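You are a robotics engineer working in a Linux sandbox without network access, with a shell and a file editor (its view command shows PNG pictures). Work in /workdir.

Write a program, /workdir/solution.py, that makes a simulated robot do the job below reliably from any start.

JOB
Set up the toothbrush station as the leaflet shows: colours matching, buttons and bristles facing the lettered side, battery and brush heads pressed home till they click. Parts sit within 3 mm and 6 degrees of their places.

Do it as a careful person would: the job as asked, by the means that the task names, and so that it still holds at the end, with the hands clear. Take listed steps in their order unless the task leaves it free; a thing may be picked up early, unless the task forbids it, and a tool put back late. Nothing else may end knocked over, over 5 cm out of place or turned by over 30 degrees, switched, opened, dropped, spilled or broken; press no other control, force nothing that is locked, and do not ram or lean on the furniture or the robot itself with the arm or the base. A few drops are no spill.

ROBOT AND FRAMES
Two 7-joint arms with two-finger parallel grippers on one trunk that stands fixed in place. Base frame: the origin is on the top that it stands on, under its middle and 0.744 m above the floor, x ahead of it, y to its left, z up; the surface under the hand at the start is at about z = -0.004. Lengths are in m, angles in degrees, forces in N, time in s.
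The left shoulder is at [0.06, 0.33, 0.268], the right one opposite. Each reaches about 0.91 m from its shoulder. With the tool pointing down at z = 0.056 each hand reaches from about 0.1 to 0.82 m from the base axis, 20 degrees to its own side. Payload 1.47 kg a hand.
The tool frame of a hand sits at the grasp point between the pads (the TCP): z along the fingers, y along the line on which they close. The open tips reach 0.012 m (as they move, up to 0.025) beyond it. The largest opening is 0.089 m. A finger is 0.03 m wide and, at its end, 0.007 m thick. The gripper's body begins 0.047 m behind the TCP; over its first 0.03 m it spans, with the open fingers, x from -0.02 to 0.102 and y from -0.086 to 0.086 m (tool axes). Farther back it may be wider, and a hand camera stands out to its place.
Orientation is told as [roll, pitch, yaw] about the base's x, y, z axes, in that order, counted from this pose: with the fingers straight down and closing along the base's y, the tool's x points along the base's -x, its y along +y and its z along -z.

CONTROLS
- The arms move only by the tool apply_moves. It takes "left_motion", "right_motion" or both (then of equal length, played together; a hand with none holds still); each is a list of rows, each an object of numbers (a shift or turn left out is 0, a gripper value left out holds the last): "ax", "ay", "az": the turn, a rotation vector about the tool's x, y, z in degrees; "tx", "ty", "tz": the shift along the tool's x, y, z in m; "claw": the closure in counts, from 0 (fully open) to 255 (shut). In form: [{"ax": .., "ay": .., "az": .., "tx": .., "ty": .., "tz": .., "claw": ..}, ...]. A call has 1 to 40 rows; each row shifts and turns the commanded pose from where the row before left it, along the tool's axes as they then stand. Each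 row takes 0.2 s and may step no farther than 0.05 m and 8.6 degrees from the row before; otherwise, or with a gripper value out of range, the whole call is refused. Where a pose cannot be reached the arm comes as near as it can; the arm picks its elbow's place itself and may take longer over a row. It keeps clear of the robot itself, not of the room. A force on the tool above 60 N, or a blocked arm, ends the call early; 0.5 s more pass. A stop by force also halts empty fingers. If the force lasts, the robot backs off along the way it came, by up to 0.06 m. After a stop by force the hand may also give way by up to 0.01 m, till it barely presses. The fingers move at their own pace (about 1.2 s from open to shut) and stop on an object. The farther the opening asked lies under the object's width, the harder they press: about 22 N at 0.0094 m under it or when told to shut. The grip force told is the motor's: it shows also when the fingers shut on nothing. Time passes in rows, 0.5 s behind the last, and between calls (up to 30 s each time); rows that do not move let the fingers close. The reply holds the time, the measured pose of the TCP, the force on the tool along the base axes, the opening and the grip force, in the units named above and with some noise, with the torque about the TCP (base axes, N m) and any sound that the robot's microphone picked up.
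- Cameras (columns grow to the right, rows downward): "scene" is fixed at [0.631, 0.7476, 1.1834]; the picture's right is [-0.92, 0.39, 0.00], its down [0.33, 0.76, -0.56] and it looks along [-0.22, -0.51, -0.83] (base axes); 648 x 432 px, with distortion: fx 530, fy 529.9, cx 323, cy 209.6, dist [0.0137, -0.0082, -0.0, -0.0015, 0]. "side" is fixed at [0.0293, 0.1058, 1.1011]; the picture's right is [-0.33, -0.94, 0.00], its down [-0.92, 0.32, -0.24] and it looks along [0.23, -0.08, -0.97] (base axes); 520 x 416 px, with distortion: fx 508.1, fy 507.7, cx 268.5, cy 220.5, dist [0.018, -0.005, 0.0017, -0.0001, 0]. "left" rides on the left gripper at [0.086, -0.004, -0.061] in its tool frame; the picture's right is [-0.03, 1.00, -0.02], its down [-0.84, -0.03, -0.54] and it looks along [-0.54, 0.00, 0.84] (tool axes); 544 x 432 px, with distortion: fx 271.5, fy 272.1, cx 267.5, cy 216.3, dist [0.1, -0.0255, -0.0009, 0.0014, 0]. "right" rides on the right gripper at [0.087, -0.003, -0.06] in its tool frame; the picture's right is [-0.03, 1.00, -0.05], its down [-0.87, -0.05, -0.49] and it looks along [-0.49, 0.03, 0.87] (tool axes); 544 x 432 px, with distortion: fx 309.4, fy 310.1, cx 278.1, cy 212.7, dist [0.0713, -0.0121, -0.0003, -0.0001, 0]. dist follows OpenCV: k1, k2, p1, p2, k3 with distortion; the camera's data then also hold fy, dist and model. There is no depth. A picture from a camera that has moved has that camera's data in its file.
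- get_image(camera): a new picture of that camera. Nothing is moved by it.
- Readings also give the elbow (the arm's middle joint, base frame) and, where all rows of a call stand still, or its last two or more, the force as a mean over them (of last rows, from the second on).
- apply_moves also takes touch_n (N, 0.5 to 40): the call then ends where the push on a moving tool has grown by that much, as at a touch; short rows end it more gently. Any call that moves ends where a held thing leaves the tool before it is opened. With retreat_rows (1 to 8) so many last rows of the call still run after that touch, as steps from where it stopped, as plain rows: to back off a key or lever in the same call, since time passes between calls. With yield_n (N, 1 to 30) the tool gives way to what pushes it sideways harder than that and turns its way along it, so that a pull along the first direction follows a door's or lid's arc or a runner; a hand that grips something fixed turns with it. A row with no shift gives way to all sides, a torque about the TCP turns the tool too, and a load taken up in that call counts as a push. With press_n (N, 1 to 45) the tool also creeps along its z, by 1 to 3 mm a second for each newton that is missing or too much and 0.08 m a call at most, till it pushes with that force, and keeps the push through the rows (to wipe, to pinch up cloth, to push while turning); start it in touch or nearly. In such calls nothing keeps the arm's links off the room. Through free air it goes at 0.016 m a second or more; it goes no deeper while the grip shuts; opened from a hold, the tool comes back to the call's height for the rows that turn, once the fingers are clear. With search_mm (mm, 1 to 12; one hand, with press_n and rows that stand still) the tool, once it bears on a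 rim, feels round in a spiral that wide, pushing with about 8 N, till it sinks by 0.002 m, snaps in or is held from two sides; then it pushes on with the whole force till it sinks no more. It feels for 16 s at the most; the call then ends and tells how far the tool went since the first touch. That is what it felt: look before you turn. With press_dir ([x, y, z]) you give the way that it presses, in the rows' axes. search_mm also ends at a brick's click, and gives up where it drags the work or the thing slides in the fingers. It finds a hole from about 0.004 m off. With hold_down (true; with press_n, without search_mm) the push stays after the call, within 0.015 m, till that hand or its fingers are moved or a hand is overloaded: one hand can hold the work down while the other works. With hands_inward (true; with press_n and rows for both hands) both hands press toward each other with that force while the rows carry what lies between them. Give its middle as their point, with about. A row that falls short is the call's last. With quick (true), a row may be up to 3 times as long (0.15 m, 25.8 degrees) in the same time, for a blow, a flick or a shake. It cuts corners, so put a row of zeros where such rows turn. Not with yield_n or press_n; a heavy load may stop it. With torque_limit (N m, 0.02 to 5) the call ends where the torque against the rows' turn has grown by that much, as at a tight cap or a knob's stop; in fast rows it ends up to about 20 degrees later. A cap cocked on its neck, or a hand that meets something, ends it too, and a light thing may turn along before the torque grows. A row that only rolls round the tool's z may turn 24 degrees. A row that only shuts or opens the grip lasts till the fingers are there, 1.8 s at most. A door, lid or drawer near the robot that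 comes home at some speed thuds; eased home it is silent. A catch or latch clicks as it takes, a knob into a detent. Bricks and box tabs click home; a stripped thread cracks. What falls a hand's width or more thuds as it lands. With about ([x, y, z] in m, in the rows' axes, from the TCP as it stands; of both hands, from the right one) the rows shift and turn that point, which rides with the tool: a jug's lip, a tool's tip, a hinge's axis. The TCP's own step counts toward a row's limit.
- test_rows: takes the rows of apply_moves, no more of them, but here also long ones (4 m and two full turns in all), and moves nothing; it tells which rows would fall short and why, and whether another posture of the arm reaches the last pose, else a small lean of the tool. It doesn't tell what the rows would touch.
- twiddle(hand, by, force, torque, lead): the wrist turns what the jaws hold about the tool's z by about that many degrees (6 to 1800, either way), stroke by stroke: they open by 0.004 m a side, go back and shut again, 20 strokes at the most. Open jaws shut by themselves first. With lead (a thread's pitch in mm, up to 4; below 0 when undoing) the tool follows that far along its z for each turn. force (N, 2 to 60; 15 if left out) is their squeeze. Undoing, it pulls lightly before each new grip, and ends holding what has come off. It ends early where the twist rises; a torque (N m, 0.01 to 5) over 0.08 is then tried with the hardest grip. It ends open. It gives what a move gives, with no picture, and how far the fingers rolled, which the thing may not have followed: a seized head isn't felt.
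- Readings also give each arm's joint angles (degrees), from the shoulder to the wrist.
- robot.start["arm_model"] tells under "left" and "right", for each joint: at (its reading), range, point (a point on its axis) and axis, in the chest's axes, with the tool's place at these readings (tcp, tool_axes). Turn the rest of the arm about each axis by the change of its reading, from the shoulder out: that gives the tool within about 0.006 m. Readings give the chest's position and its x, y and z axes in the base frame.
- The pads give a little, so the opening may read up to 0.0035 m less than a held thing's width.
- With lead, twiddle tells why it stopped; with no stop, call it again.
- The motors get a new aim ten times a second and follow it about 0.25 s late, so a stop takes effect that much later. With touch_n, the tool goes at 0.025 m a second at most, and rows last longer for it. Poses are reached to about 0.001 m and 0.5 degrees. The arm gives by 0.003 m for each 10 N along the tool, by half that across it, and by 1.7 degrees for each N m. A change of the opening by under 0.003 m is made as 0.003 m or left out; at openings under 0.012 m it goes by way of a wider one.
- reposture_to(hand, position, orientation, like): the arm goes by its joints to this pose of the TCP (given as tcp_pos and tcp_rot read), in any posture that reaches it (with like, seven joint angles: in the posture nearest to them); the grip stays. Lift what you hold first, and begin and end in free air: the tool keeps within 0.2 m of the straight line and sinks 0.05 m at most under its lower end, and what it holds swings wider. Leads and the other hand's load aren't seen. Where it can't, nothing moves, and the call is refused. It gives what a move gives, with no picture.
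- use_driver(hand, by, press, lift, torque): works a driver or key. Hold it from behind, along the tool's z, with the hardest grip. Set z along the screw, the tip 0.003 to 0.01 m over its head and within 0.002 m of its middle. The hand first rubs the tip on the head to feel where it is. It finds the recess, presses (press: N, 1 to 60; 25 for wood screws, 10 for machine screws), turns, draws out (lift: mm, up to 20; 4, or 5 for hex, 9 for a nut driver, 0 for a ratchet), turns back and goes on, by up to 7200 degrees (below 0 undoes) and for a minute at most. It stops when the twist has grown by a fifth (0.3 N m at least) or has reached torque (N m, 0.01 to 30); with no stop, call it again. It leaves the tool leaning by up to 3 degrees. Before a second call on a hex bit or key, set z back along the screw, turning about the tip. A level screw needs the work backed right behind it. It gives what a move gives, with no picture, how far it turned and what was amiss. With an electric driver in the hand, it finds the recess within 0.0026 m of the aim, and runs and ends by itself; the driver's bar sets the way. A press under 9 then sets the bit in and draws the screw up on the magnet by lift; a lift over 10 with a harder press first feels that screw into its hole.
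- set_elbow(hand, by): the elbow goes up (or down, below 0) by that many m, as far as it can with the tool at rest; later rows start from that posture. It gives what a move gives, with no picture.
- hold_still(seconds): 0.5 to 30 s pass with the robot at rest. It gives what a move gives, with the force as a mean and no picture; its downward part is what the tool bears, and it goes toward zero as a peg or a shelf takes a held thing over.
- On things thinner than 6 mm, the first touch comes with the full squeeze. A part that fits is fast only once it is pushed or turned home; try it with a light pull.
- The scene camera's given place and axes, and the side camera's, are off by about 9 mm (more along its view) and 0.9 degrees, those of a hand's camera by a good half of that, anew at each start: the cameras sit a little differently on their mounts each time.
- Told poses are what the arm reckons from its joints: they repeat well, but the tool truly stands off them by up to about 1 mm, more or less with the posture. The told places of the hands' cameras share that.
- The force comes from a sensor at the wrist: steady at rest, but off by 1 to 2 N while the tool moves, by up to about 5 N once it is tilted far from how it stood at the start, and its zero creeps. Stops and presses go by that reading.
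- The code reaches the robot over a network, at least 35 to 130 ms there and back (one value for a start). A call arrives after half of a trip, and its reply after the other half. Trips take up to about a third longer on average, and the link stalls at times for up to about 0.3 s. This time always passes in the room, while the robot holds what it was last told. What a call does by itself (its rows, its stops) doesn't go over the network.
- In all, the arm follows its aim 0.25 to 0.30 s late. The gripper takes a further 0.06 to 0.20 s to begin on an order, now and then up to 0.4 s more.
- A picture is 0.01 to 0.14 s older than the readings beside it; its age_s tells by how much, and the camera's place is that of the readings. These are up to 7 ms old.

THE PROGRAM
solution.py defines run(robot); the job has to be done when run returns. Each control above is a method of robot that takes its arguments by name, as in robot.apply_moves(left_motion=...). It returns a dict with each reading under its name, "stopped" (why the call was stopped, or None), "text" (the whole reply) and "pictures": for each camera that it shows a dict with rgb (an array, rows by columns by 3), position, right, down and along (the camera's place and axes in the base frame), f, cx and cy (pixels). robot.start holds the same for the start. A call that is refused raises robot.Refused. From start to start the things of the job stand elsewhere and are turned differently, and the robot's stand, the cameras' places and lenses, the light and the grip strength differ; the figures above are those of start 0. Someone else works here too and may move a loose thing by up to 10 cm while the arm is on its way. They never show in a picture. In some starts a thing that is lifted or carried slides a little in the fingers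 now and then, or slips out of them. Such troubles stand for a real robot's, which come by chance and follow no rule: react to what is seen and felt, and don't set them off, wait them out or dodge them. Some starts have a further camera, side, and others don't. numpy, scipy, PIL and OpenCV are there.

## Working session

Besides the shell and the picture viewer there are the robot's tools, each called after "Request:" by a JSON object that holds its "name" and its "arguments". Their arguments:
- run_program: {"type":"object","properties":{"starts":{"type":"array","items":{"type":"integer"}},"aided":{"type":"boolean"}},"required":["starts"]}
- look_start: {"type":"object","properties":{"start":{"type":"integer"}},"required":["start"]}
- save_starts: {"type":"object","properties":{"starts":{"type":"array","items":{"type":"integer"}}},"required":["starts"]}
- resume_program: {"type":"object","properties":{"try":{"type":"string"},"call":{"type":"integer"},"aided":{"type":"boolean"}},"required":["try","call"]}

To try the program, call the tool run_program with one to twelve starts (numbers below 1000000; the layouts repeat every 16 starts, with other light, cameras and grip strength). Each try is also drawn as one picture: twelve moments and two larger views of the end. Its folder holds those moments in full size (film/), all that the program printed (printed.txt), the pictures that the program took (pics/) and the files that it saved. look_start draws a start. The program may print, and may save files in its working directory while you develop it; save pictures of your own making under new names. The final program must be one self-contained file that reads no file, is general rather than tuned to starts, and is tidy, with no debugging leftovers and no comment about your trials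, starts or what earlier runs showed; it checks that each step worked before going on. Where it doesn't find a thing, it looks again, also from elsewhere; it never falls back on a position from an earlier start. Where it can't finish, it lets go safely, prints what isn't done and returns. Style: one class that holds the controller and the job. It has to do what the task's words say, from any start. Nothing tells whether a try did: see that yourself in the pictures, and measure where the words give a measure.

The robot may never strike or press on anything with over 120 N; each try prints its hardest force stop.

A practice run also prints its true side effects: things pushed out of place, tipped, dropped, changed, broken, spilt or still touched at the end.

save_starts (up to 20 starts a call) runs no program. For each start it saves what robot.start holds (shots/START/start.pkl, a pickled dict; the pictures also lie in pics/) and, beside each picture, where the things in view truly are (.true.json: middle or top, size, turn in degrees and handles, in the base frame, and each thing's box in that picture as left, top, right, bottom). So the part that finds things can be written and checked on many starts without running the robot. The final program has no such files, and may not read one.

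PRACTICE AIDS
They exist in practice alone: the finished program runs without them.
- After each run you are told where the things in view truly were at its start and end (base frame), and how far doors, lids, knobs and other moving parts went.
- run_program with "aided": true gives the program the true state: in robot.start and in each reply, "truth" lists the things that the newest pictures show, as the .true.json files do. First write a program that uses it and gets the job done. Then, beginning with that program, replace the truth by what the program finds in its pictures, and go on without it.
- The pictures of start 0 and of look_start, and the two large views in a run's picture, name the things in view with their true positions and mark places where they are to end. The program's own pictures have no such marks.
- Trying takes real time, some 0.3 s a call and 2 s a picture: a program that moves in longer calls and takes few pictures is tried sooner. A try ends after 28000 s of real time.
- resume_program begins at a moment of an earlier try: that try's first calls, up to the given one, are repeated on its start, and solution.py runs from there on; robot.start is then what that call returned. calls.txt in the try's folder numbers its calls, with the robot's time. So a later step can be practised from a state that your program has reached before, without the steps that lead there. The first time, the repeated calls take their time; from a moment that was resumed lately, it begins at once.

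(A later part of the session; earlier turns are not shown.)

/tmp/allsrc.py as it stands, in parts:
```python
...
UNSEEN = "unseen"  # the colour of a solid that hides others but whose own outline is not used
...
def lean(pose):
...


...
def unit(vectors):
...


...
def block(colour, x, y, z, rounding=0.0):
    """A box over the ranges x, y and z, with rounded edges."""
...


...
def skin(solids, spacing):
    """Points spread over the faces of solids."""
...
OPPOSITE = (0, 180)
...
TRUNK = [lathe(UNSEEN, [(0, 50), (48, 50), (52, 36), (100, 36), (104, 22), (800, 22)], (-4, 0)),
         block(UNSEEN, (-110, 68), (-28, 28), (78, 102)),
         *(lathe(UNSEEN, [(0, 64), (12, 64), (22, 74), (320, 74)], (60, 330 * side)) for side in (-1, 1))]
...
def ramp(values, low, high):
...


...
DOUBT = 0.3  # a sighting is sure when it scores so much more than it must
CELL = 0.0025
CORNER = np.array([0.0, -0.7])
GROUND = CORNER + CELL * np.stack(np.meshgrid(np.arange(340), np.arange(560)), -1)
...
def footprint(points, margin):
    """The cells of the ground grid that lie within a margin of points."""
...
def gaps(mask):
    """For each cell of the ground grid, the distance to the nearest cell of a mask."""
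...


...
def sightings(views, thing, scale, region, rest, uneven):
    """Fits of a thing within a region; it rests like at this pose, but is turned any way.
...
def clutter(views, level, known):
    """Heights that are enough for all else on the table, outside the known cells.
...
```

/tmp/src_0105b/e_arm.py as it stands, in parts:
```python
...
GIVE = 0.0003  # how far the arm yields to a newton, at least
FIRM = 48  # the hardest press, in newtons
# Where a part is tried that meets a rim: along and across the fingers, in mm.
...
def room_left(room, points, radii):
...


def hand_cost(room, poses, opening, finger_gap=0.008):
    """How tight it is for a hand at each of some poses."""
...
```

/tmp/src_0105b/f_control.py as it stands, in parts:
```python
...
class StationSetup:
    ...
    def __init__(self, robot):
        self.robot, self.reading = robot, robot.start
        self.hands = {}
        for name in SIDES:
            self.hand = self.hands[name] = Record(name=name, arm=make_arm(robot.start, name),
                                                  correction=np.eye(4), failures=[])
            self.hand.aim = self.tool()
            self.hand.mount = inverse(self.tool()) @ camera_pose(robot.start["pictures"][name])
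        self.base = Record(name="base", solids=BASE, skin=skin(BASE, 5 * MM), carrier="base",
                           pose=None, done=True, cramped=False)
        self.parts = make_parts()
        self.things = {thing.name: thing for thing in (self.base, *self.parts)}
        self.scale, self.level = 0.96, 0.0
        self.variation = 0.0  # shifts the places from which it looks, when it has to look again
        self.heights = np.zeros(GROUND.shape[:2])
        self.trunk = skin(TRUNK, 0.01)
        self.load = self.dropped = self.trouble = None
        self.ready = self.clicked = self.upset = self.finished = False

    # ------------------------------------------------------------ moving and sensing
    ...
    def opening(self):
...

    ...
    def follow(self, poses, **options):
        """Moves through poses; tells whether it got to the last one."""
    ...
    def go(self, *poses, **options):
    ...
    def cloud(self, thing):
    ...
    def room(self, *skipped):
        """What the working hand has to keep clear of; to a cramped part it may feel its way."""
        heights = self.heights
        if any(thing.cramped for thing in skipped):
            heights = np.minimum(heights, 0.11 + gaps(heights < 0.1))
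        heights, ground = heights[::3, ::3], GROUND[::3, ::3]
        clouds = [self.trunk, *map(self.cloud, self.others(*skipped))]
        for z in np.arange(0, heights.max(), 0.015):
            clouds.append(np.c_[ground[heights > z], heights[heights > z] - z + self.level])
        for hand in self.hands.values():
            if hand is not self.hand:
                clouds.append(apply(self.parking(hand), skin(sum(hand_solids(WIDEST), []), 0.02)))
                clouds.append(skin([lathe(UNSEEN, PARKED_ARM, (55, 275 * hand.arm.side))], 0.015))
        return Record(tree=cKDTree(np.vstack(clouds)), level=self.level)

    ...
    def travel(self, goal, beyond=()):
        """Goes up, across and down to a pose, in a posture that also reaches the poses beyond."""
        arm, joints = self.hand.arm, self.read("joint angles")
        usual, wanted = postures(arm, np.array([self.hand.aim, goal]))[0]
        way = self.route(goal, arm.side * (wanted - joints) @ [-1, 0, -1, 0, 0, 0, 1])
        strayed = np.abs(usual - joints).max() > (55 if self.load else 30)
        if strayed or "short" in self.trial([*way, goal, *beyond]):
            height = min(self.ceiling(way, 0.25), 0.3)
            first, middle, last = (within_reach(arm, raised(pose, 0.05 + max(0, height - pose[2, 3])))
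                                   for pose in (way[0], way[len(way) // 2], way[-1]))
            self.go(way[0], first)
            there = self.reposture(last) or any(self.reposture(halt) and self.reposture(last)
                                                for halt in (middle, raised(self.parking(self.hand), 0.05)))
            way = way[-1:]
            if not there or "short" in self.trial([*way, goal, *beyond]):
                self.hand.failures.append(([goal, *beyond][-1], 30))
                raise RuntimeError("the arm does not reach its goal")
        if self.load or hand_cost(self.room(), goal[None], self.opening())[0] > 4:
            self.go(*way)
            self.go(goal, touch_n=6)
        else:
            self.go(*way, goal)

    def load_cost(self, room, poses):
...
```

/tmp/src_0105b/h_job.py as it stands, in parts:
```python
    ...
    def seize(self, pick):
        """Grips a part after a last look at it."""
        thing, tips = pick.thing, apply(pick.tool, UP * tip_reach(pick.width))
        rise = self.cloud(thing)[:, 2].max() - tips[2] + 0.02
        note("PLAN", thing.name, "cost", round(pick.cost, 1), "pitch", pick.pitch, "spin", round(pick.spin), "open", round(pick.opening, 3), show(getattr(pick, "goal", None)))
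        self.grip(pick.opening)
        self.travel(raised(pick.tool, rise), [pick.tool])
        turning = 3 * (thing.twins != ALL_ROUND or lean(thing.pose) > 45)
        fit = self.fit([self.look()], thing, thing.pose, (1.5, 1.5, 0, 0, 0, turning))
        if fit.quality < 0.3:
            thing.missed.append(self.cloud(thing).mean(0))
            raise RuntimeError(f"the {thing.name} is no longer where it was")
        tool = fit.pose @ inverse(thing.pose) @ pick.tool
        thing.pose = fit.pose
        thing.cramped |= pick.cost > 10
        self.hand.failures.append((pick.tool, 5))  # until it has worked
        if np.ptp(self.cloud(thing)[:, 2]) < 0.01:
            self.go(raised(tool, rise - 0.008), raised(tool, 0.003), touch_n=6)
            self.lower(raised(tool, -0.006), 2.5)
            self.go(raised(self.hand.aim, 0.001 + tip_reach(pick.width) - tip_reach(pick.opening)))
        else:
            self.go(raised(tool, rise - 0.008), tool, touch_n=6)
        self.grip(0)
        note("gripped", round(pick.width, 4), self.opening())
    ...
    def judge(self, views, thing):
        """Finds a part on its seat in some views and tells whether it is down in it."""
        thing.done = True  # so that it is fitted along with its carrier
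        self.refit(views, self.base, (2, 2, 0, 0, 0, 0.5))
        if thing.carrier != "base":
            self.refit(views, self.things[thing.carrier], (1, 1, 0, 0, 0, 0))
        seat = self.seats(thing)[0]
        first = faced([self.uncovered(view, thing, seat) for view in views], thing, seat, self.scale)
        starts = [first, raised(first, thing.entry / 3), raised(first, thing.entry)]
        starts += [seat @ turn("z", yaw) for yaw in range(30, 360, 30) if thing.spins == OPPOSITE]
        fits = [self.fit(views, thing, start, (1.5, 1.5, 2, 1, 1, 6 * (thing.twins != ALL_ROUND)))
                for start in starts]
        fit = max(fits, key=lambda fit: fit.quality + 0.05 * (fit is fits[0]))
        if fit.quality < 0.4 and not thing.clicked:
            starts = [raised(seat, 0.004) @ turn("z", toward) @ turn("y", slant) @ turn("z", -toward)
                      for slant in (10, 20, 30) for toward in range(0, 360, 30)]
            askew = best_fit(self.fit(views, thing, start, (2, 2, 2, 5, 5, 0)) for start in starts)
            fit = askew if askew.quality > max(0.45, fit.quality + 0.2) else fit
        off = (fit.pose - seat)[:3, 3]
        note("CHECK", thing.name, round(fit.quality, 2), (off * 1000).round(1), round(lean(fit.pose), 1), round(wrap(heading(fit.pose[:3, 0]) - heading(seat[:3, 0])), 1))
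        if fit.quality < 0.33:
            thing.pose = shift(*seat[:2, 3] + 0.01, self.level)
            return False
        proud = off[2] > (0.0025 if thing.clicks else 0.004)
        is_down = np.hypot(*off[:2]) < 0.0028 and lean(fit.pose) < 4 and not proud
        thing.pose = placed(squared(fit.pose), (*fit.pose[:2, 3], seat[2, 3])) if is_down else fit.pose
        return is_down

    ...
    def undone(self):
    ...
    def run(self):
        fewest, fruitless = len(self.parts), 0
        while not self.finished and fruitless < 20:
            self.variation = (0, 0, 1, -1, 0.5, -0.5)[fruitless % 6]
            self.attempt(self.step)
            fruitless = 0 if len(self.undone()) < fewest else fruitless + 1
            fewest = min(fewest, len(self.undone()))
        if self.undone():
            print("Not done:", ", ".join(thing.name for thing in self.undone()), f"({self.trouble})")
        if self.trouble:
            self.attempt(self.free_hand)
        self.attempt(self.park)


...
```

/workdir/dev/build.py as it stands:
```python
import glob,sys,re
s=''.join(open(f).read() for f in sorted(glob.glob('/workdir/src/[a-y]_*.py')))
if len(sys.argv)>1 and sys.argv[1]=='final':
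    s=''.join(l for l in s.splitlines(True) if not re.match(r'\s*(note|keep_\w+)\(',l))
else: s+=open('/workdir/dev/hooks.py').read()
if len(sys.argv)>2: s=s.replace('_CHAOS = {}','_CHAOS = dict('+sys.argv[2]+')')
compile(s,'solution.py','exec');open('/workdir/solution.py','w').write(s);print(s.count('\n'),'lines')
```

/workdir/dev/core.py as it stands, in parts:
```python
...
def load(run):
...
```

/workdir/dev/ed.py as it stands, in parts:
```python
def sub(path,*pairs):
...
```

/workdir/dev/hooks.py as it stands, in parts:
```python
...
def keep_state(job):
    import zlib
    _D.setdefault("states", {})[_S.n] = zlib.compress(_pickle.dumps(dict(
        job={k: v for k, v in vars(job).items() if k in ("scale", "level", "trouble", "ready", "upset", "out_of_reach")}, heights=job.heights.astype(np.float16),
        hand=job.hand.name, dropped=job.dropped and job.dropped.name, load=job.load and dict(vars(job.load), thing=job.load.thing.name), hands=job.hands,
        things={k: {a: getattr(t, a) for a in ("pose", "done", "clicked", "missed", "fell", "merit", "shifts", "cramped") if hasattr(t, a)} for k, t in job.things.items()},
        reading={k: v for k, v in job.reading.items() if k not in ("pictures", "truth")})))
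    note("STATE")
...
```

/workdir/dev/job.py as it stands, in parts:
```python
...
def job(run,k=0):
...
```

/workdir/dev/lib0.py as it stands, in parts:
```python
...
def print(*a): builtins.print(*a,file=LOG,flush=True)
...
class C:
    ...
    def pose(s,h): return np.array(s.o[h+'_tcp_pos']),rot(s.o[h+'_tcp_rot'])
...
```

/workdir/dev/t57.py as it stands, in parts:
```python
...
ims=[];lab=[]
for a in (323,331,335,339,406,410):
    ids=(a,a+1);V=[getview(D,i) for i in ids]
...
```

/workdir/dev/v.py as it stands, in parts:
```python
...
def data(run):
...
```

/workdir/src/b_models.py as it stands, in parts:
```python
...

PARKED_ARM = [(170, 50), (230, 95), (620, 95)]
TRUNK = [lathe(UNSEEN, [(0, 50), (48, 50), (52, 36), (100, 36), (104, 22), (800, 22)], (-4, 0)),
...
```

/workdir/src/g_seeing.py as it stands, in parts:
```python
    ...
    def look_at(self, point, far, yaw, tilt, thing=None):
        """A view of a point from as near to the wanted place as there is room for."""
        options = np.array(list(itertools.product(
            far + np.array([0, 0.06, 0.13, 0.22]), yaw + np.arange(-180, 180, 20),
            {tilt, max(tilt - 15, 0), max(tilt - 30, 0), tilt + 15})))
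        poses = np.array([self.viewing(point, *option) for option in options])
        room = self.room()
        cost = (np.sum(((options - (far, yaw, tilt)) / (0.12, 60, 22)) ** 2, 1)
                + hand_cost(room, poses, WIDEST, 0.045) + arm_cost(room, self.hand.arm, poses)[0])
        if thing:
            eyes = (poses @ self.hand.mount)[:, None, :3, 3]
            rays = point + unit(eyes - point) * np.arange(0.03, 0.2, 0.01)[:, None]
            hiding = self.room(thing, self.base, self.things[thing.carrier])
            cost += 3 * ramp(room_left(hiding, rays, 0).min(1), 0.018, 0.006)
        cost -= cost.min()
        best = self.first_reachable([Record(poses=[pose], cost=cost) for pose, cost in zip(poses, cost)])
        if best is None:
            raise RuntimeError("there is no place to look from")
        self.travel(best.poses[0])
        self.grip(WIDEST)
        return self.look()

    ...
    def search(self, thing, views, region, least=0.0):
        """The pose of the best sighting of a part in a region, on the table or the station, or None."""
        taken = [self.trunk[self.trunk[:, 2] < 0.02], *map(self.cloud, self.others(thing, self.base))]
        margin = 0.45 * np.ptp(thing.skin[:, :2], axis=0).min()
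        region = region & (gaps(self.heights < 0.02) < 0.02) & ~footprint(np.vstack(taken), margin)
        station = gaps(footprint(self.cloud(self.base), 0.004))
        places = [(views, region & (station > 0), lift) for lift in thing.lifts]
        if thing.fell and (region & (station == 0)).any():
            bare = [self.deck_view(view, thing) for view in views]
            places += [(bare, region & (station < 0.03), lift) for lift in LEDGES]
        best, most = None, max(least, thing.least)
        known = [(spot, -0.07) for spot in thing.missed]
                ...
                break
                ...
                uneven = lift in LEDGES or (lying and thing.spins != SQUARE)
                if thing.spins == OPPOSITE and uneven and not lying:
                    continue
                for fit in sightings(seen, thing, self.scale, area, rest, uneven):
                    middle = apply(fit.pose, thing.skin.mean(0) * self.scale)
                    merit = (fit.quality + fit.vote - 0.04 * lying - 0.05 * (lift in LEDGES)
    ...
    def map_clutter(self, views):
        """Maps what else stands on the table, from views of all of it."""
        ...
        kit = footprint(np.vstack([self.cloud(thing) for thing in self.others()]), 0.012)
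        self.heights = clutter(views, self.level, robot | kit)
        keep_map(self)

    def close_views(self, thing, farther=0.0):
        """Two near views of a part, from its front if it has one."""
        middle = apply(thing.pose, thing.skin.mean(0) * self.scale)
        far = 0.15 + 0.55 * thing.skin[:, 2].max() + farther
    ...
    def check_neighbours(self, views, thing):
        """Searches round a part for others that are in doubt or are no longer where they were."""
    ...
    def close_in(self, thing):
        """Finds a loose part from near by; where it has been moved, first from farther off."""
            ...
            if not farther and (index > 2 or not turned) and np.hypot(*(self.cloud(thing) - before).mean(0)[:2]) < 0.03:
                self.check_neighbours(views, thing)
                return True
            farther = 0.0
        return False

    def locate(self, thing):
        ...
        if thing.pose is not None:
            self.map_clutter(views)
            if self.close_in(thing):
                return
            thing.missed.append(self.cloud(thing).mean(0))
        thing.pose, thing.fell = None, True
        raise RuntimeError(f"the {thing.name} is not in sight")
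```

View /workdir/viz/v.png

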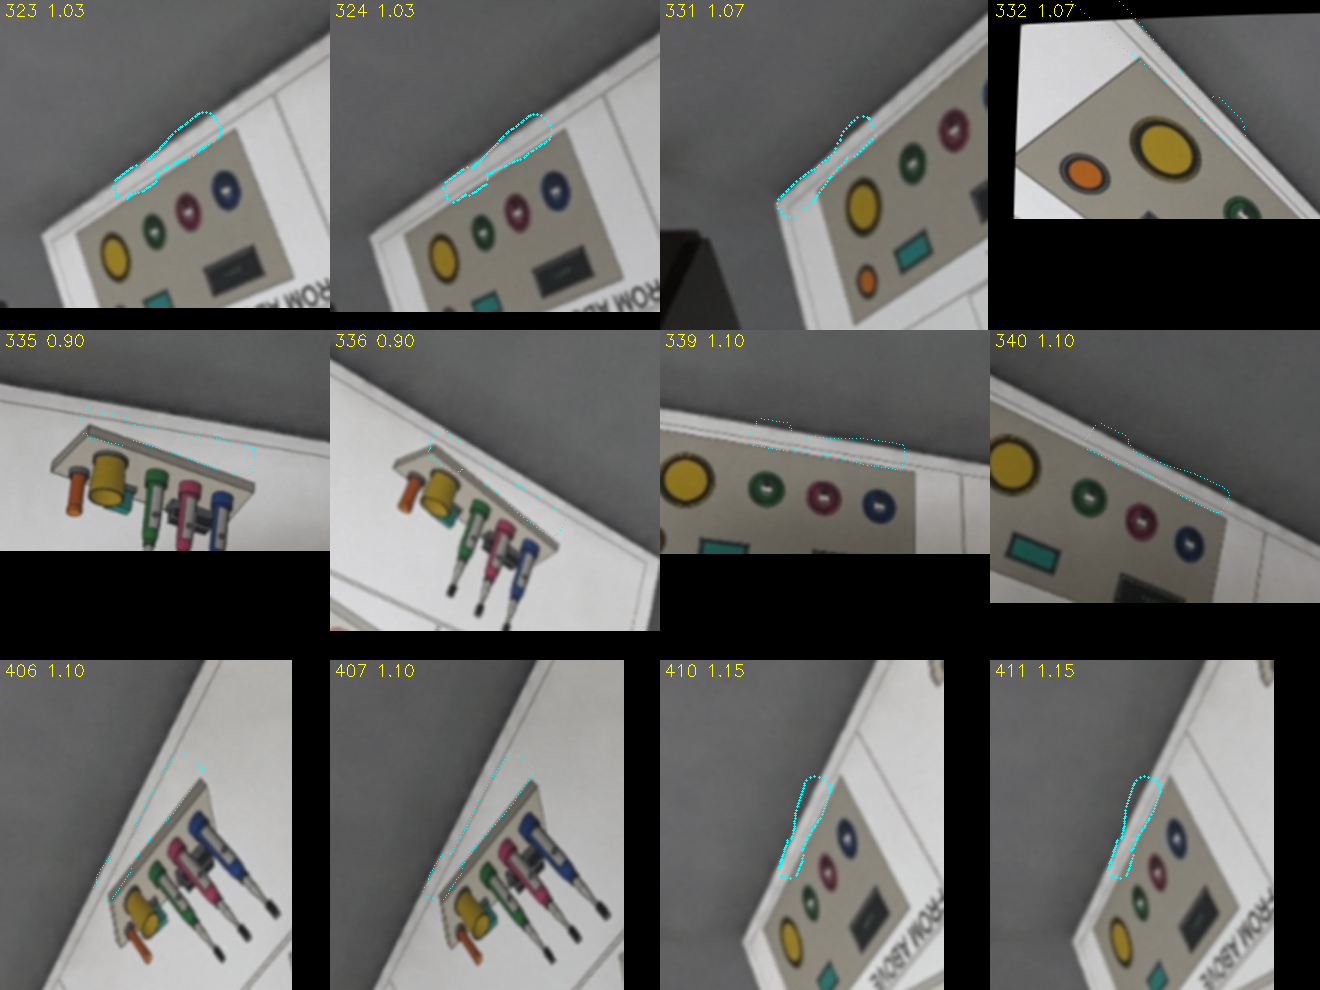

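```bash
cd /workdir/dev && cat > t58.py <<'E'
from job import *
run='016_start16'
for k in (0,1,2,-1):
  J,D=job(run,k)
  for p in [(0.5618,0.0795+.04),(0.5677,-0.0906-.04),(0.588,0.29),(0.5636,0.11),(0.5673,0.1028)]:
    c=tuple(np.rint((np.array(p)-CORNER)/CELL).astype(int)[::-1])
    print(p,J.heights[c].round(3),gaps(J.heights<0.02)[c].round(3),gaps(J.heights>0.02)[c].round(3),gaps(J.heights==0)[c].round(3),end=' | ')
  print()
E
python t58.py; python v.py 016_start16 map 2
```

```text
(0.5618, 0.1195) 0.0 0.0 0.008 0.0 | (0.5677, -0.1306) 0.0 0.0 0.033 0.0 | (0.588, 0.29) 0.068 0.015 0.0 0.015 | (0.5636, 0.11) 0.0 0.0 0.005 0.0 | (0.5673, 0.1028) 0.036 0.002 0.0 0.002 | 
(0.5618, 0.1195) 0.0 0.0 0.008 0.0 | (0.5677, -0.1306) 0.0 0.0 0.033 0.0 | (0.588, 0.29) 0.068 0.015 0.0 0.015 | (0.5636, 0.11) 0.0 0.0 0.005 0.0 | (0.5673, 0.1028) 0.036 0.002 0.0 0.002 | 
(0.5618, 0.1195) 0.0 0.0 0.008 0.0 | (0.5677, -0.1306) 0.0 0.0 0.033 0.0 | (0.588, 0.29) 0.068 0.015 0.0 0.015 | (0.5636, 0.11) 0.0 0.0 0.005 0.0 | (0.5673, 0.1028) 0.036 0.002 0.0 0.002 | 
(0.5618, 0.1195) 0.0 0.0 0.005 0.0 | (0.5677, -0.1306) 0.0 0.0 0.032 0.0 | (0.588, 0.29) 0.047 0.007 0.0 0.015 | (0.5636, 0.11) 0.0 0.0 0.005 0.0 | (0.5673, 0.1028) 0.036 0.002 0.0 0.002 | 
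```

View /workdir/viz/v.png

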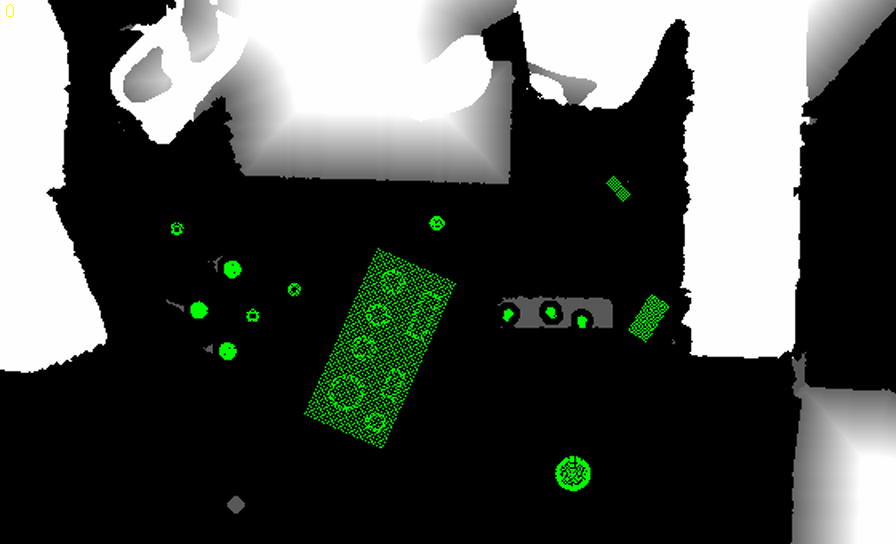

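```bash
cd /workdir/dev && cp -r ../src /tmp/src_0105c && python - <<'E'
from ed import *
sub('src/g_seeing.py',
'''                if thing.spins == OPPOSITE and uneven and not lying:
                    continue
                for fit in sightings(seen, thing, self.scale, area, rest, uneven):
''','''                if thing.spins == OPPOSITE and uneven:
                    if not lying:
                        continue
                    area = area & (gaps(self.heights > 0.02) > 0.011)  # a paper's margin looks alike
                for fit in sightings(seen, thing, self.scale, area, rest, uneven):
''',
'''        region = region & (gaps(self.heights < 0.02) < 0.02) & ~footprint(np.vstack(taken), margin)
''','''        region = (region & (gaps(self.heights < 0.02) < 0.02) & (GROUND[..., 0] < FARTHEST + 0.04)
                  & ~footprint(np.vstack(taken), margin))
''',
'''                self.check_neighbours(views, thing)
                return True
''','''                thing.merit += DOUBT / 2
                self.check_neighbours(views, thing)
                return True
''',
'''            rays = point + unit(eyes - point) * np.arange(0.03, 0.2, 0.01)[:, None]
            hiding = self.room(thing, self.base, self.things[thing.carrier])
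            cost += 3 * ramp(room_left(hiding, rays, 0).min(1), 0.018, 0.006)
''','''            hiding = self.room(thing, self.base, self.things[thing.carrier])
            for along in np.array([-0.5, 0, 0.5]) * thing.length * (lean(thing.pose) > 45):
                target = point + along * thing.pose[:3, 2]
                rays = target + unit(eyes - target) * np.arange(0.03, 0.2, 0.01)[:, None]
                cost += ramp(room_left(hiding, rays, 0).min(1), 0.018, 0.006)
''')
sub('src/e_arm.py','''FIRM = 48 ''','''FARTHEST = 0.66  # how far ahead the hands may go, short of the back wall
FIRM = 48 ''')
sub('src/f_control.py',
'''        self.trunk = skin(TRUNK, 0.01)
''','''        self.trunk = skin(TRUNK, 0.01)
        self.wall = skin([block(UNSEEN, (0, 0), (-700, 700), (80, 700))], 0.015) + (FARTHEST, 0, 0)
        self.guard = {}  # makes the hands feel their way after they have met something
''',
'''clouds = [self.trunk, *map''','''clouds = [self.trunk, self.wall, *map''',
'''        if self.load or hand_cost(self.room(), goal[None], self.opening())[0] > 4:
            self.go(*way)
            self.go(goal, touch_n=6)
        else:
            self.go(*way, goal)
''','''        tight = self.load or hand_cost(self.room(), goal[None], self.opening())[0] > 4
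        if not self.follow(way if tight else [*way, goal], **self.guard):
            self.guard = {"touch_n": 12}
            self.hand.failures.append((goal, 30))
            raise RuntimeError("the hand was stopped on its way")
        if tight:
            self.go(goal, touch_n=6)
''')
sub('src/h_job.py',
'''        if fit.quality < 0.3:
            thing.missed.append(self.cloud(thing).mean(0))
            raise RuntimeError(f"the {thing.name} is no longer where it was")
''','''        if fit.quality < 0.3:
            middle, fit.pose = self.cloud(thing).mean(0), thing.pose
            found_again = any(np.linalg.norm(middle - spot) < 0.005 for spot in thing.missed)
            thing.missed.append(middle)
            if not found_again or thing.merit < thing.least + DOUBT:
                raise RuntimeError(f"the {thing.name} is no longer where it was")
''',
'max(0.45, fit.quality + 0.2)','max(0.53, fit.quality + 0.2)',
'''            fruitless = 0 if len(self.undone()) < fewest else fruitless + 1
            fewest = min(fewest, len(self.undone()))
''','''            fruitless += 1
            if len(self.undone()) < fewest:
                fewest, fruitless, self.guard = len(self.undone()), 0, {}
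''')
E
grep -E "STOP|stopped" /workdir/runs/019_start22/log.txt | grep -v TOUCH | sed -E 's/ q \[[^]]*\]//; s/ +/ /g' | cut -c1-190 | head -12; cat t38.py; python - <<'E'
import json,glob
for n in range(16):
    T={}
    for f in glob.glob(f'/workdir/shots/{n}/pics/*.true.json')+glob.glob(f'/workdir/shots/{n}/*.true.json'):
        d=json.load(open(f))
        for x in (d if isinstance(d,list) else d.get('things',[])): T[x['name']+str(x.get('centre'))]=x
    kit=[x for x in T.values() if any(k in x['name'] for k in ('handle','collar','head','cup','timer','floss','battery'))]
    print(n,max(x['centre'][0] for x in kit),[(x['name'][:8],x['centre'][0],x['size'][:2]) for x in T.values() if any(k in x['name'] for k in('leaflet','table','counter','wall','top'))])
E
```

```text
[826 1336] . apply r 17 [0.2394, 0.0363, 0.33] [-0.2, 0.2, -169.7] F [-0.5, -1.4, 0.5] w 0.0 {'stopped': 'chaos', 'heard': 'thud'}
[904 1529] . apply l 26 [0.6611, 0.2327, 0.3222] [-0.1, 8.5, 93.8] F [-3.7, -1.4, 1.8] w 0.0885 {'stopped': 'stopped in row 26 (left hand): the force on the tool passed its limit at 69 N (th
[904 1529] TROUBLE the hand was stopped on its way attempt>step>recover>locate>close_in>close_views>look_at>travel>go
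[908 1533] TROUBLE the arm was stopped on its way attempt>step>recover>locate>close_in>close_views>look_at>travel>reposture
[909 1535] . apply l 1 [0.6737, 0.2277, 0.3594] [-9.6, 8.3, 97.5] F [-0.1, -1.0, 0.8] w 0.0885 {'stopped': 'stopped in row 1 (left hand): the arm was blocked (hand on something outside);=', 
[912 1537] . apply l 5 [0.6708, 0.2295, 0.3481] [-7.7, 8.5, 93.8] F [0.5, -0.5, 1.0] w 0.0885 {'stopped': 'stopped in row 4 (left hand): the force on the tool passed its limit at 60 N (the r
[912 1537] TROUBLE the hand was stopped on its way attempt>step>recover>locate>close_in>close_views>look_at>travel>go
[916 1540] . apply l 4 [0.6697, 0.2296, 0.3385] [-7.1, 8.7, 93.0] F [0.0, -0.6, 0.8] w 0.0885 {'stopped': 'stopped in row 4 (left hand): the force on the tool passed its limit at 60 N (the r
[916 1540] TROUBLE the hand was stopped on its way attempt>step>recover>locate>close_in>close_views>look_at>travel>go
[920 1543] . apply l 4 [0.6684, 0.2313, 0.3212] [-6.4, 8.4, 91.6] F [0.1, -0.5, 0.9] w 0.0885 {'stopped': 'stopped in row 4 (left hand): the force on the tool passed its limit at 92 N (the r
[920 1543] TROUBLE the hand was stopped on its way attempt>step>recover>locate>close_in>close_views>look_at>travel>go
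[924 1547] . apply l 4 [0.6693, 0.2288, 0.3161] [-6.7, 8.5, 93.6] F [0.2, -0.9, -0.5] w 0.0885 {'stopped': 'stopped in row 4 (left hand): the force on the tool passed its limit at 60 N (the 
# offline plan of the whole job from a run's map
from t34 import *
import time
for run in sys.argv[1:]:
    run=run.replace('_','_start');J,D=job(run,1);H=heads(int(run.split('start')[1]))
    for t,(c,yaw) in zip(J.parts[-3:],H.items()): t.pose=shift(c[0],c[1],J.level+.01*J.scale)@turn('z',yaw)
    J.use=lambda name,J=J:setattr(J,'hand',J.hands[name]);J.locate=lambda *a:None;out=[];t0=time.time()
    def take(m): out.append(f"{m.thing.name.split()[-1][:3]} {J.hand.name[0]}{m.cost:.0f}"+(f"/{m.pitch}" if m.pitch else ''));m.thing.pose=m.goal;m.thing.done=False
    J.take=take;J.set_down=lambda g:out.append('A' if lean(g)<45 else 'F');J.insert=lambda t,g:out.append('|');J.check=lambda t:setattr(t,'done',True)
    for k in range(24):
        if not J.undone(): break
        t=J.undone()[0]
        if abs(t.pose[1,3])>0.1: J.use('left' if t.pose[1,3]>0 else 'right')
        try: J.move_on(t,0)
        except RuntimeError as e: out.append(str(e));break
    print(run[4:],round(time.time()-t0),' '.join(out).replace(' | ','|'),flush=True)
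0 0.554 [('leaflet', 0.663, [0.413, 0.189])]
1 0.453 [('leaflet', 0.563, [0.403, 0.185])]
2 0.482 [('leaflet', 0.636, [0.406, 0.186])]
3 0.515 [('leaflet', 0.625, [0.431, 0.197])]
4 0.511 []
5 0.483 [('leaflet', 0.634, [0.388, 0.178])]
6 0.449 []
7 0.529 [('leaflet', 0.665, [0.423, 0.194])]
8 0.541 []
9 0.508 [('leaflet', 0.632, [0.407, 0.186])]
10 0.537 [('leaflet', 0.61, [0.418, 0.192])]
11 0.447 [('leaflet', 0.588, [0.427, 0.196])]
12 0.49 [('leaflet', 0.647, [0.43, 0.197])]
13 0.477 []
14 0.486 []
15 0.486 [('leaflet', 0.638, [0.401, 0.184])]
```

```bash
cd /workdir/dev && cat > t59.py <<'E'
from job import *
import os
for d in sorted(glob.glob('/workdir/runs/01[3569]_*'),key=lambda d:int(d.split('start')[1])%16):
    if not os.path.exists(d+'/data.pkl'): continue
    run=os.path.basename(d);D=data(run)
    if len(D['maps'])<2: continue
    h=D['maps'][1]['heights'].astype(float)
    L=[x for v in D['views'][:20] for x in v['truth'] if 'leaflet' in x['name']]
    m=(h>0.02)&(h<0.1)&(np.abs(GROUND[...,1])<0.35)&(GROUND[...,0]>0.35)&(GROUND[...,0]<0.7)
    print(run,int(run.split('start')[1])%16,np.percentile(GROUND[m][:,0],[5,20,50]).round(3) if m.any() else None,L[0]['centre'] if L else None,L[0]['yaw'] if L else None)
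E
python t59.py
```

```text
016_start16 0 [0.568 0.578 0.59 ] [0.663, 0.107, 0.127] -92.0
016_start17 1 [0.462 0.48  0.53 ] [0.563, 0.043, 0.125] -82.0
019_start18 2 [0.545 0.552 0.565] [0.636, 0.073, 0.122] -92.0
015_start2 2 [0.545 0.552 0.565] [0.636, 0.073, 0.122] -92.0
013_start2 2 [0.545 0.552 0.565] [0.636, 0.073, 0.122] -92.0
019_start19 3 [0.508 0.522 0.552] [0.625, 0.138, 0.132] -81.0
013_start3 3 [0.508 0.535 0.558] [0.625, 0.138, 0.132] -81.0
015_start3 3 [0.508 0.525 0.555] [0.625, 0.138, 0.132] -81.0
013_start4 4 [0.588 0.595 0.608] [0.676, 0.048, 0.115] -91.0
016_start20 4 [0.588 0.595 0.608] [0.676, 0.048, 0.115] -91.0
016_start21 5 [0.54  0.555 0.575] [0.634, -0.062, 0.118] -85.0
013_start5 5 [0.54  0.555 0.578] [0.634, -0.062, 0.118] -85.0
015_start6 6 [0.503 0.51  0.525] [0.599, 0.073, 0.129] -89.0
019_start22 6 [0.503 0.51  0.53 ] [0.599, 0.073, 0.129] -89.0
013_start7 7 [0.568 0.582 0.598] [0.665, -0.149, 0.131] -95.0
016_start23 7 [0.562 0.575 0.59 ] [0.665, -0.149, 0.131] -95.0
016_start24 8 [0.575 0.588 0.605] [0.682, -0.037, 0.136] -96.0
016_start25 9 [0.535 0.548 0.568] [0.632, -0.084, 0.12] -95.0
013_start9 9 [0.532 0.548 0.568] [0.632, -0.084, 0.12] -95.0
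013_start10 10 [0.52  0.532 0.555] [0.61, 0.067, 0.129] -90.0
015_start10 10 [0.518 0.528 0.542] [0.61, 0.067, 0.129] -90.0
019_start26 10 [0.518 0.525 0.54 ] [0.61, 0.067, 0.129] -90.0
015_start11 11 [0.492 0.5   0.53 ] [0.588, -0.116, 0.134] -90.0
019_start27 11 [0.492 0.505 0.57 ] [0.588, -0.116, 0.134] -90.0
013_start11 11 [0.495 0.508 0.535] [0.588, -0.116, 0.134] -90.0
016_start28 12 [0.542 0.555 0.575] [0.647, -0.073, 0.135] -85.0
019_start29 13 [0.53  0.54  0.558] [0.633, 0.07, 0.129] -86.0
015_start13 13 [0.53  0.542 0.562] [0.633, 0.07, 0.129] -86.0
013_start14 14 [0.542 0.552 0.575] [0.648, -0.083, 0.137] -88.0
019_start30 14 [0.542 0.552 0.57 ] [0.648, -0.083, 0.137] -88.0
015_start14 14 [0.542 0.552 0.575] [0.648, -0.083, 0.137] -88.0
013_start15 15 [0.545 0.555 0.57 ] [0.638, 0.081, 0.12] -93.0
015_start15 15 [0.545 0.555 0.57 ] [0.638, 0.081, 0.12] -93.0
019_start31 15 [0.545 0.555 0.57 ] [0.638, 0.081, 0.12] -93.0
```

```bash
cd /workdir/dev && python - <<'E'
from ed import *
sub('src/e_arm.py','''FARTHEST = 0.66  # how far ahead the hands may go, short of the back wall
''','')
sub('src/b_models.py','''PARKED_ARM =''','''WALL = skin([block(UNSEEN, (0, 0), (-700, 700), (80, 700))], 0.015)
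PARKED_ARM =''')
sub('src/f_control.py','''        self.wall = skin([block(UNSEEN, (0, 0), (-700, 700), (80, 700))], 0.015) + (FARTHEST, 0, 0)
''','''        self.depth = 0.63  # how far ahead the hands may go
''','self.trunk, self.wall, *map','self.trunk, WALL + (self.depth, 0, 0), *map')
sub('src/g_seeing.py','FARTHEST + 0.04','self.depth + 0.03',
'''        self.heights = clutter(views, self.level, robot | kit)
''','''        self.heights = clutter(views, self.level, robot | kit)
        ahead = (np.abs(GROUND - (0.525, 0)) < (0.175, 0.35)).all(2)
        leaflet_foot = GROUND[ahead & (self.heights > 0.02) & (self.heights < 0.1), 0]
        if len(leaflet_foot):  # the wall stands right behind the leaflet
            self.depth = np.clip(np.percentile(leaflet_foot, 20) + 0.17, 0.63, 0.77)
''')
sub('dev/hooks.py','"upset", "out_of_reach")','"upset", "depth")')
E
cd /workdir && python dev/build.py && cd dev && (timeout 560 python t45.py > /tmp/t45.out 2>&1 &) ; cd /workdir/dev; timeout 550 python t41.py '015_start1[01]' '[a-z]+ collar|battery|floss|timer|cup|[a-z]+ handle' 2>&1 | cut -c1-900; sleep 100; cat /tmp/t45.out
```

```text
2128 lines
015_start10 30:1mm+1L 34:1mm+0L 38:1mm+1 41:1mm+0 43:1mm-0 47:1mm+0 53:0mm+0 59:1mm+0 65:1mm+0 71:1mm+1 73:1mm+5 75:1mm+1 77:1mm+1 93:2mm+1 99:2mm+1 105:1mm-0 111:1mm-0 114:1mm-0 116:1mm-0 118:2mm-0 120:1mm-0 122:1mm-0 124:1mm-0 126:1mm-0 128:1mm-0 130:1mm-0 132:1mm-0 134:1mm-0 136:1mm-0 138:1mm-0 140:1mm-0 142:1mm-0 144:1mm-0 146:1mm-0 148:1mm-0 150:1mm-0 152:1mm-0 154:1mm-0 156:1mm-0
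015_start11 20:None 22:None 24:None 26:1mm-0 28:1mm+0L 32:1mm-0L 36:2mm-0 57:1mm-0 59:1mm-0 65:1mm+1 71:1mm+0 77:1mm-1 83:2mm+0 89:2mm-1 95:1mm+0 103:2mm+0 111:1mm+0 117:1mm-0
57 41.83077526092529
```

```bash
sleep 120; cat /tmp/t45.out | cut -c1-1200; grep -n "search.*\[2[024], " /workdir/runs/015_start11/log.txt | cut -c1-150 | head; pgrep -f t45.py
```

```text
016_start16 277:5mm/1.23/90(91) 281:1mm/1.26/90(91) 286:2mm/1.35/90(91) 290:3mm/1.34/90(91) 294:3mm/1.30/90(91) 298:2mm/1.38/89(91) 302:1mm/1.30/90(91) 307:3mm/1.34/90(94) 311:2mm/1.21/90(91) 319:2mm/1.23/90(94) 323:None 327:None 331:314mm/0.97/90(0) 335:347mm/0.90/90(0) 339:2mm/1.08/0(0) 351:2mm/1.32/90(94) 357:3mm/1.27/90(94) 363:2mm/1.31/90(94) 369:3mm/1.46/93(94) 375:3mm/1.29/90(94) 382:1mm/0.90/0(0) 386:1mm/0.94/0(0) 390:None 394:2mm/1.15/0(0) 406:349mm/1.10/90(0) 410:318mm/1.06/90(0) 414:341mm/1.06/90(0) 418:354mm/1.05/90(0)
016_start23 252:1mm/1.11/0(0) 255:1mm/1.30/90(91) 257:1mm/1.32/90(91) 274:0mm/1.37/90(91) 278:4mm/1.24/90(91) 282:1mm/1.04/0(0) 288:1mm/1.03/0(0) 291:4mm/1.42/93(94) 293:3mm/1.38/90(94) 295:3mm/1.36/90(94) 298:1mm/1.31/90(91) 300:1mm/1.34/90(91) 302:3mm/1.14/90(91) 306:1mm/1.25/90(91) 310:1mm/1.08/0(0)
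108:[106 162] search blue handle's head [20, 21] 0.88 [ 0.3451 -0.3197  0.01  ] yaw -106.4 lean 0.0
112:[106 162] search green collar [20, 21] 0.99 None
119:[114 175] search pink handle's head [22, 23] 1.17 [ 0.3254 -0.3411  0.01  ] yaw -94.2 lean 0.0
123:[114 175] search green collar [22, 23] 0.99 None
130:[122 190] search green handle's head [24, 25] 1.11 [ 0.3477 -0.4172  0.01  ] yaw -98.2 lean 0.0
133:[122 190] search green collar [24, 25] 0.99 None
8894
8898
```

```bash
cd /workdir/dev && sed -i 's/(323,331,335,339,406,410)/(331,335,406,410,414,418)/' t57.py && python t57.py
```

```text
331 [0.5756 0.2185 0.0127] yaw -7.7 lean 90.0 0.9660956499532749
335 [0.5825 0.2507 0.0127] yaw -8.1 lean 90.0 0.8986224929104325
406 [0.5828 0.2526 0.0127] yaw -7.4 lean 90.0 1.0951270880482618
410 [0.5789 0.2197 0.0033] yaw 14.7 lean 90.0 1.0629073257539163
414 [0.5736 0.1671 0.0033] yaw 24.1 lean 90.0 1.0618948146596072
418 [0.5834 0.2574 0.0127] yaw -6.0 lean 90.0 1.0546674477011149
```

View /workdir/viz/v.png

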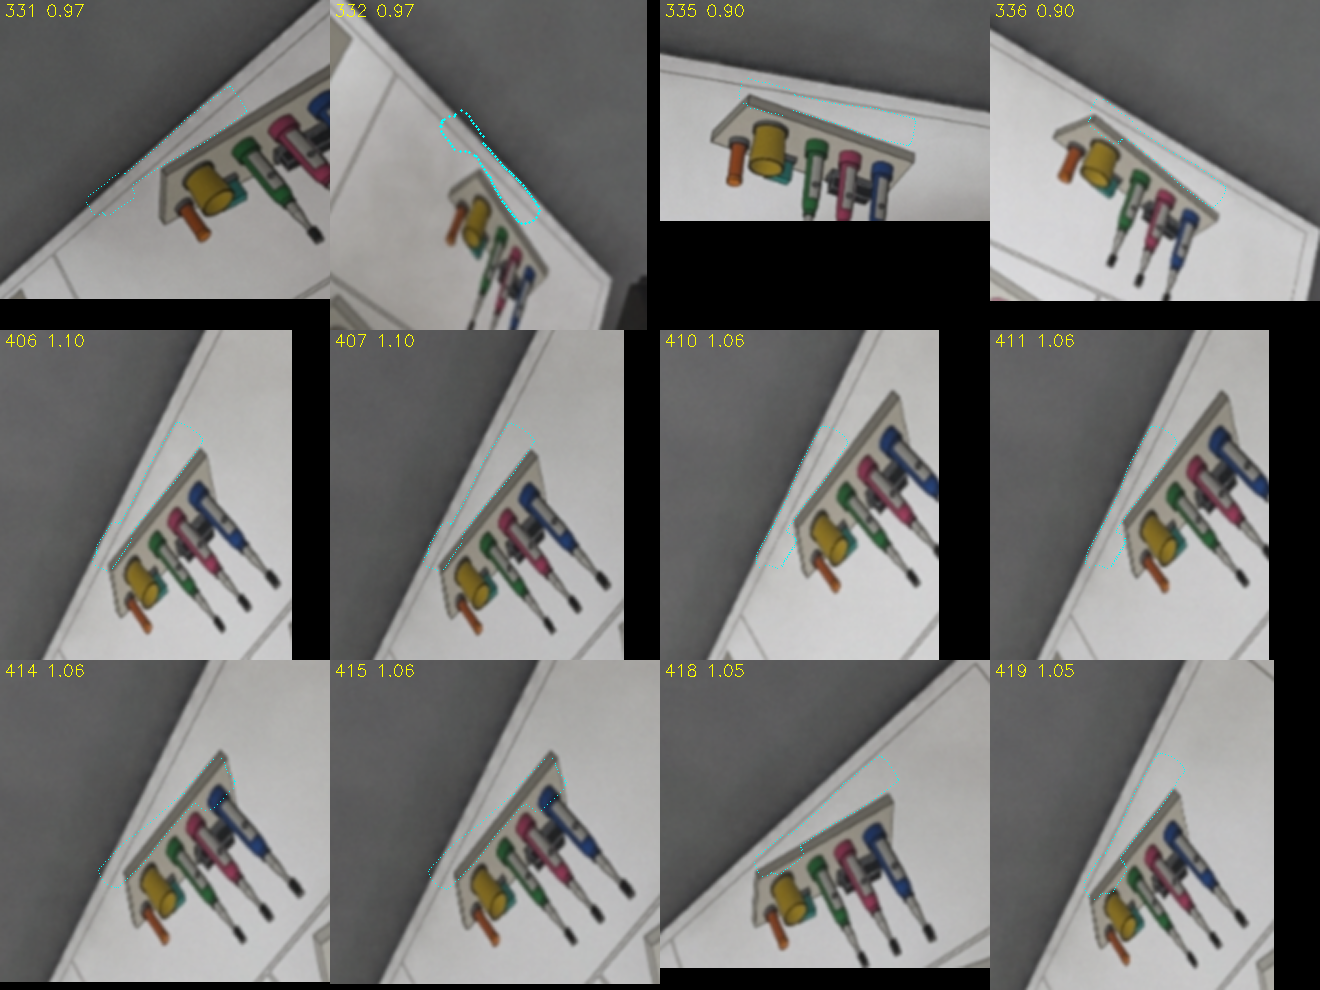

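```bash
cd /workdir/dev && python - <<'E'
from ed import *
sub('src/g_seeing.py','''            self.map_clutter(views)
            if self.close_in(thing):
                return
            thing.missed.append(self.cloud(thing).mean(0))
''','''            if self.close_in(thing):
                self.map_clutter(views)
                return
            thing.missed.append(self.cloud(thing).mean(0))
''')
E
pkill -f t45.py; cd /workdir && python dev/build.py chaos "battery=.15,timer=.3,floss=.3,cup=.3,handle=.2,collar=.3,head=.4"
```

```text
2128 lines
```

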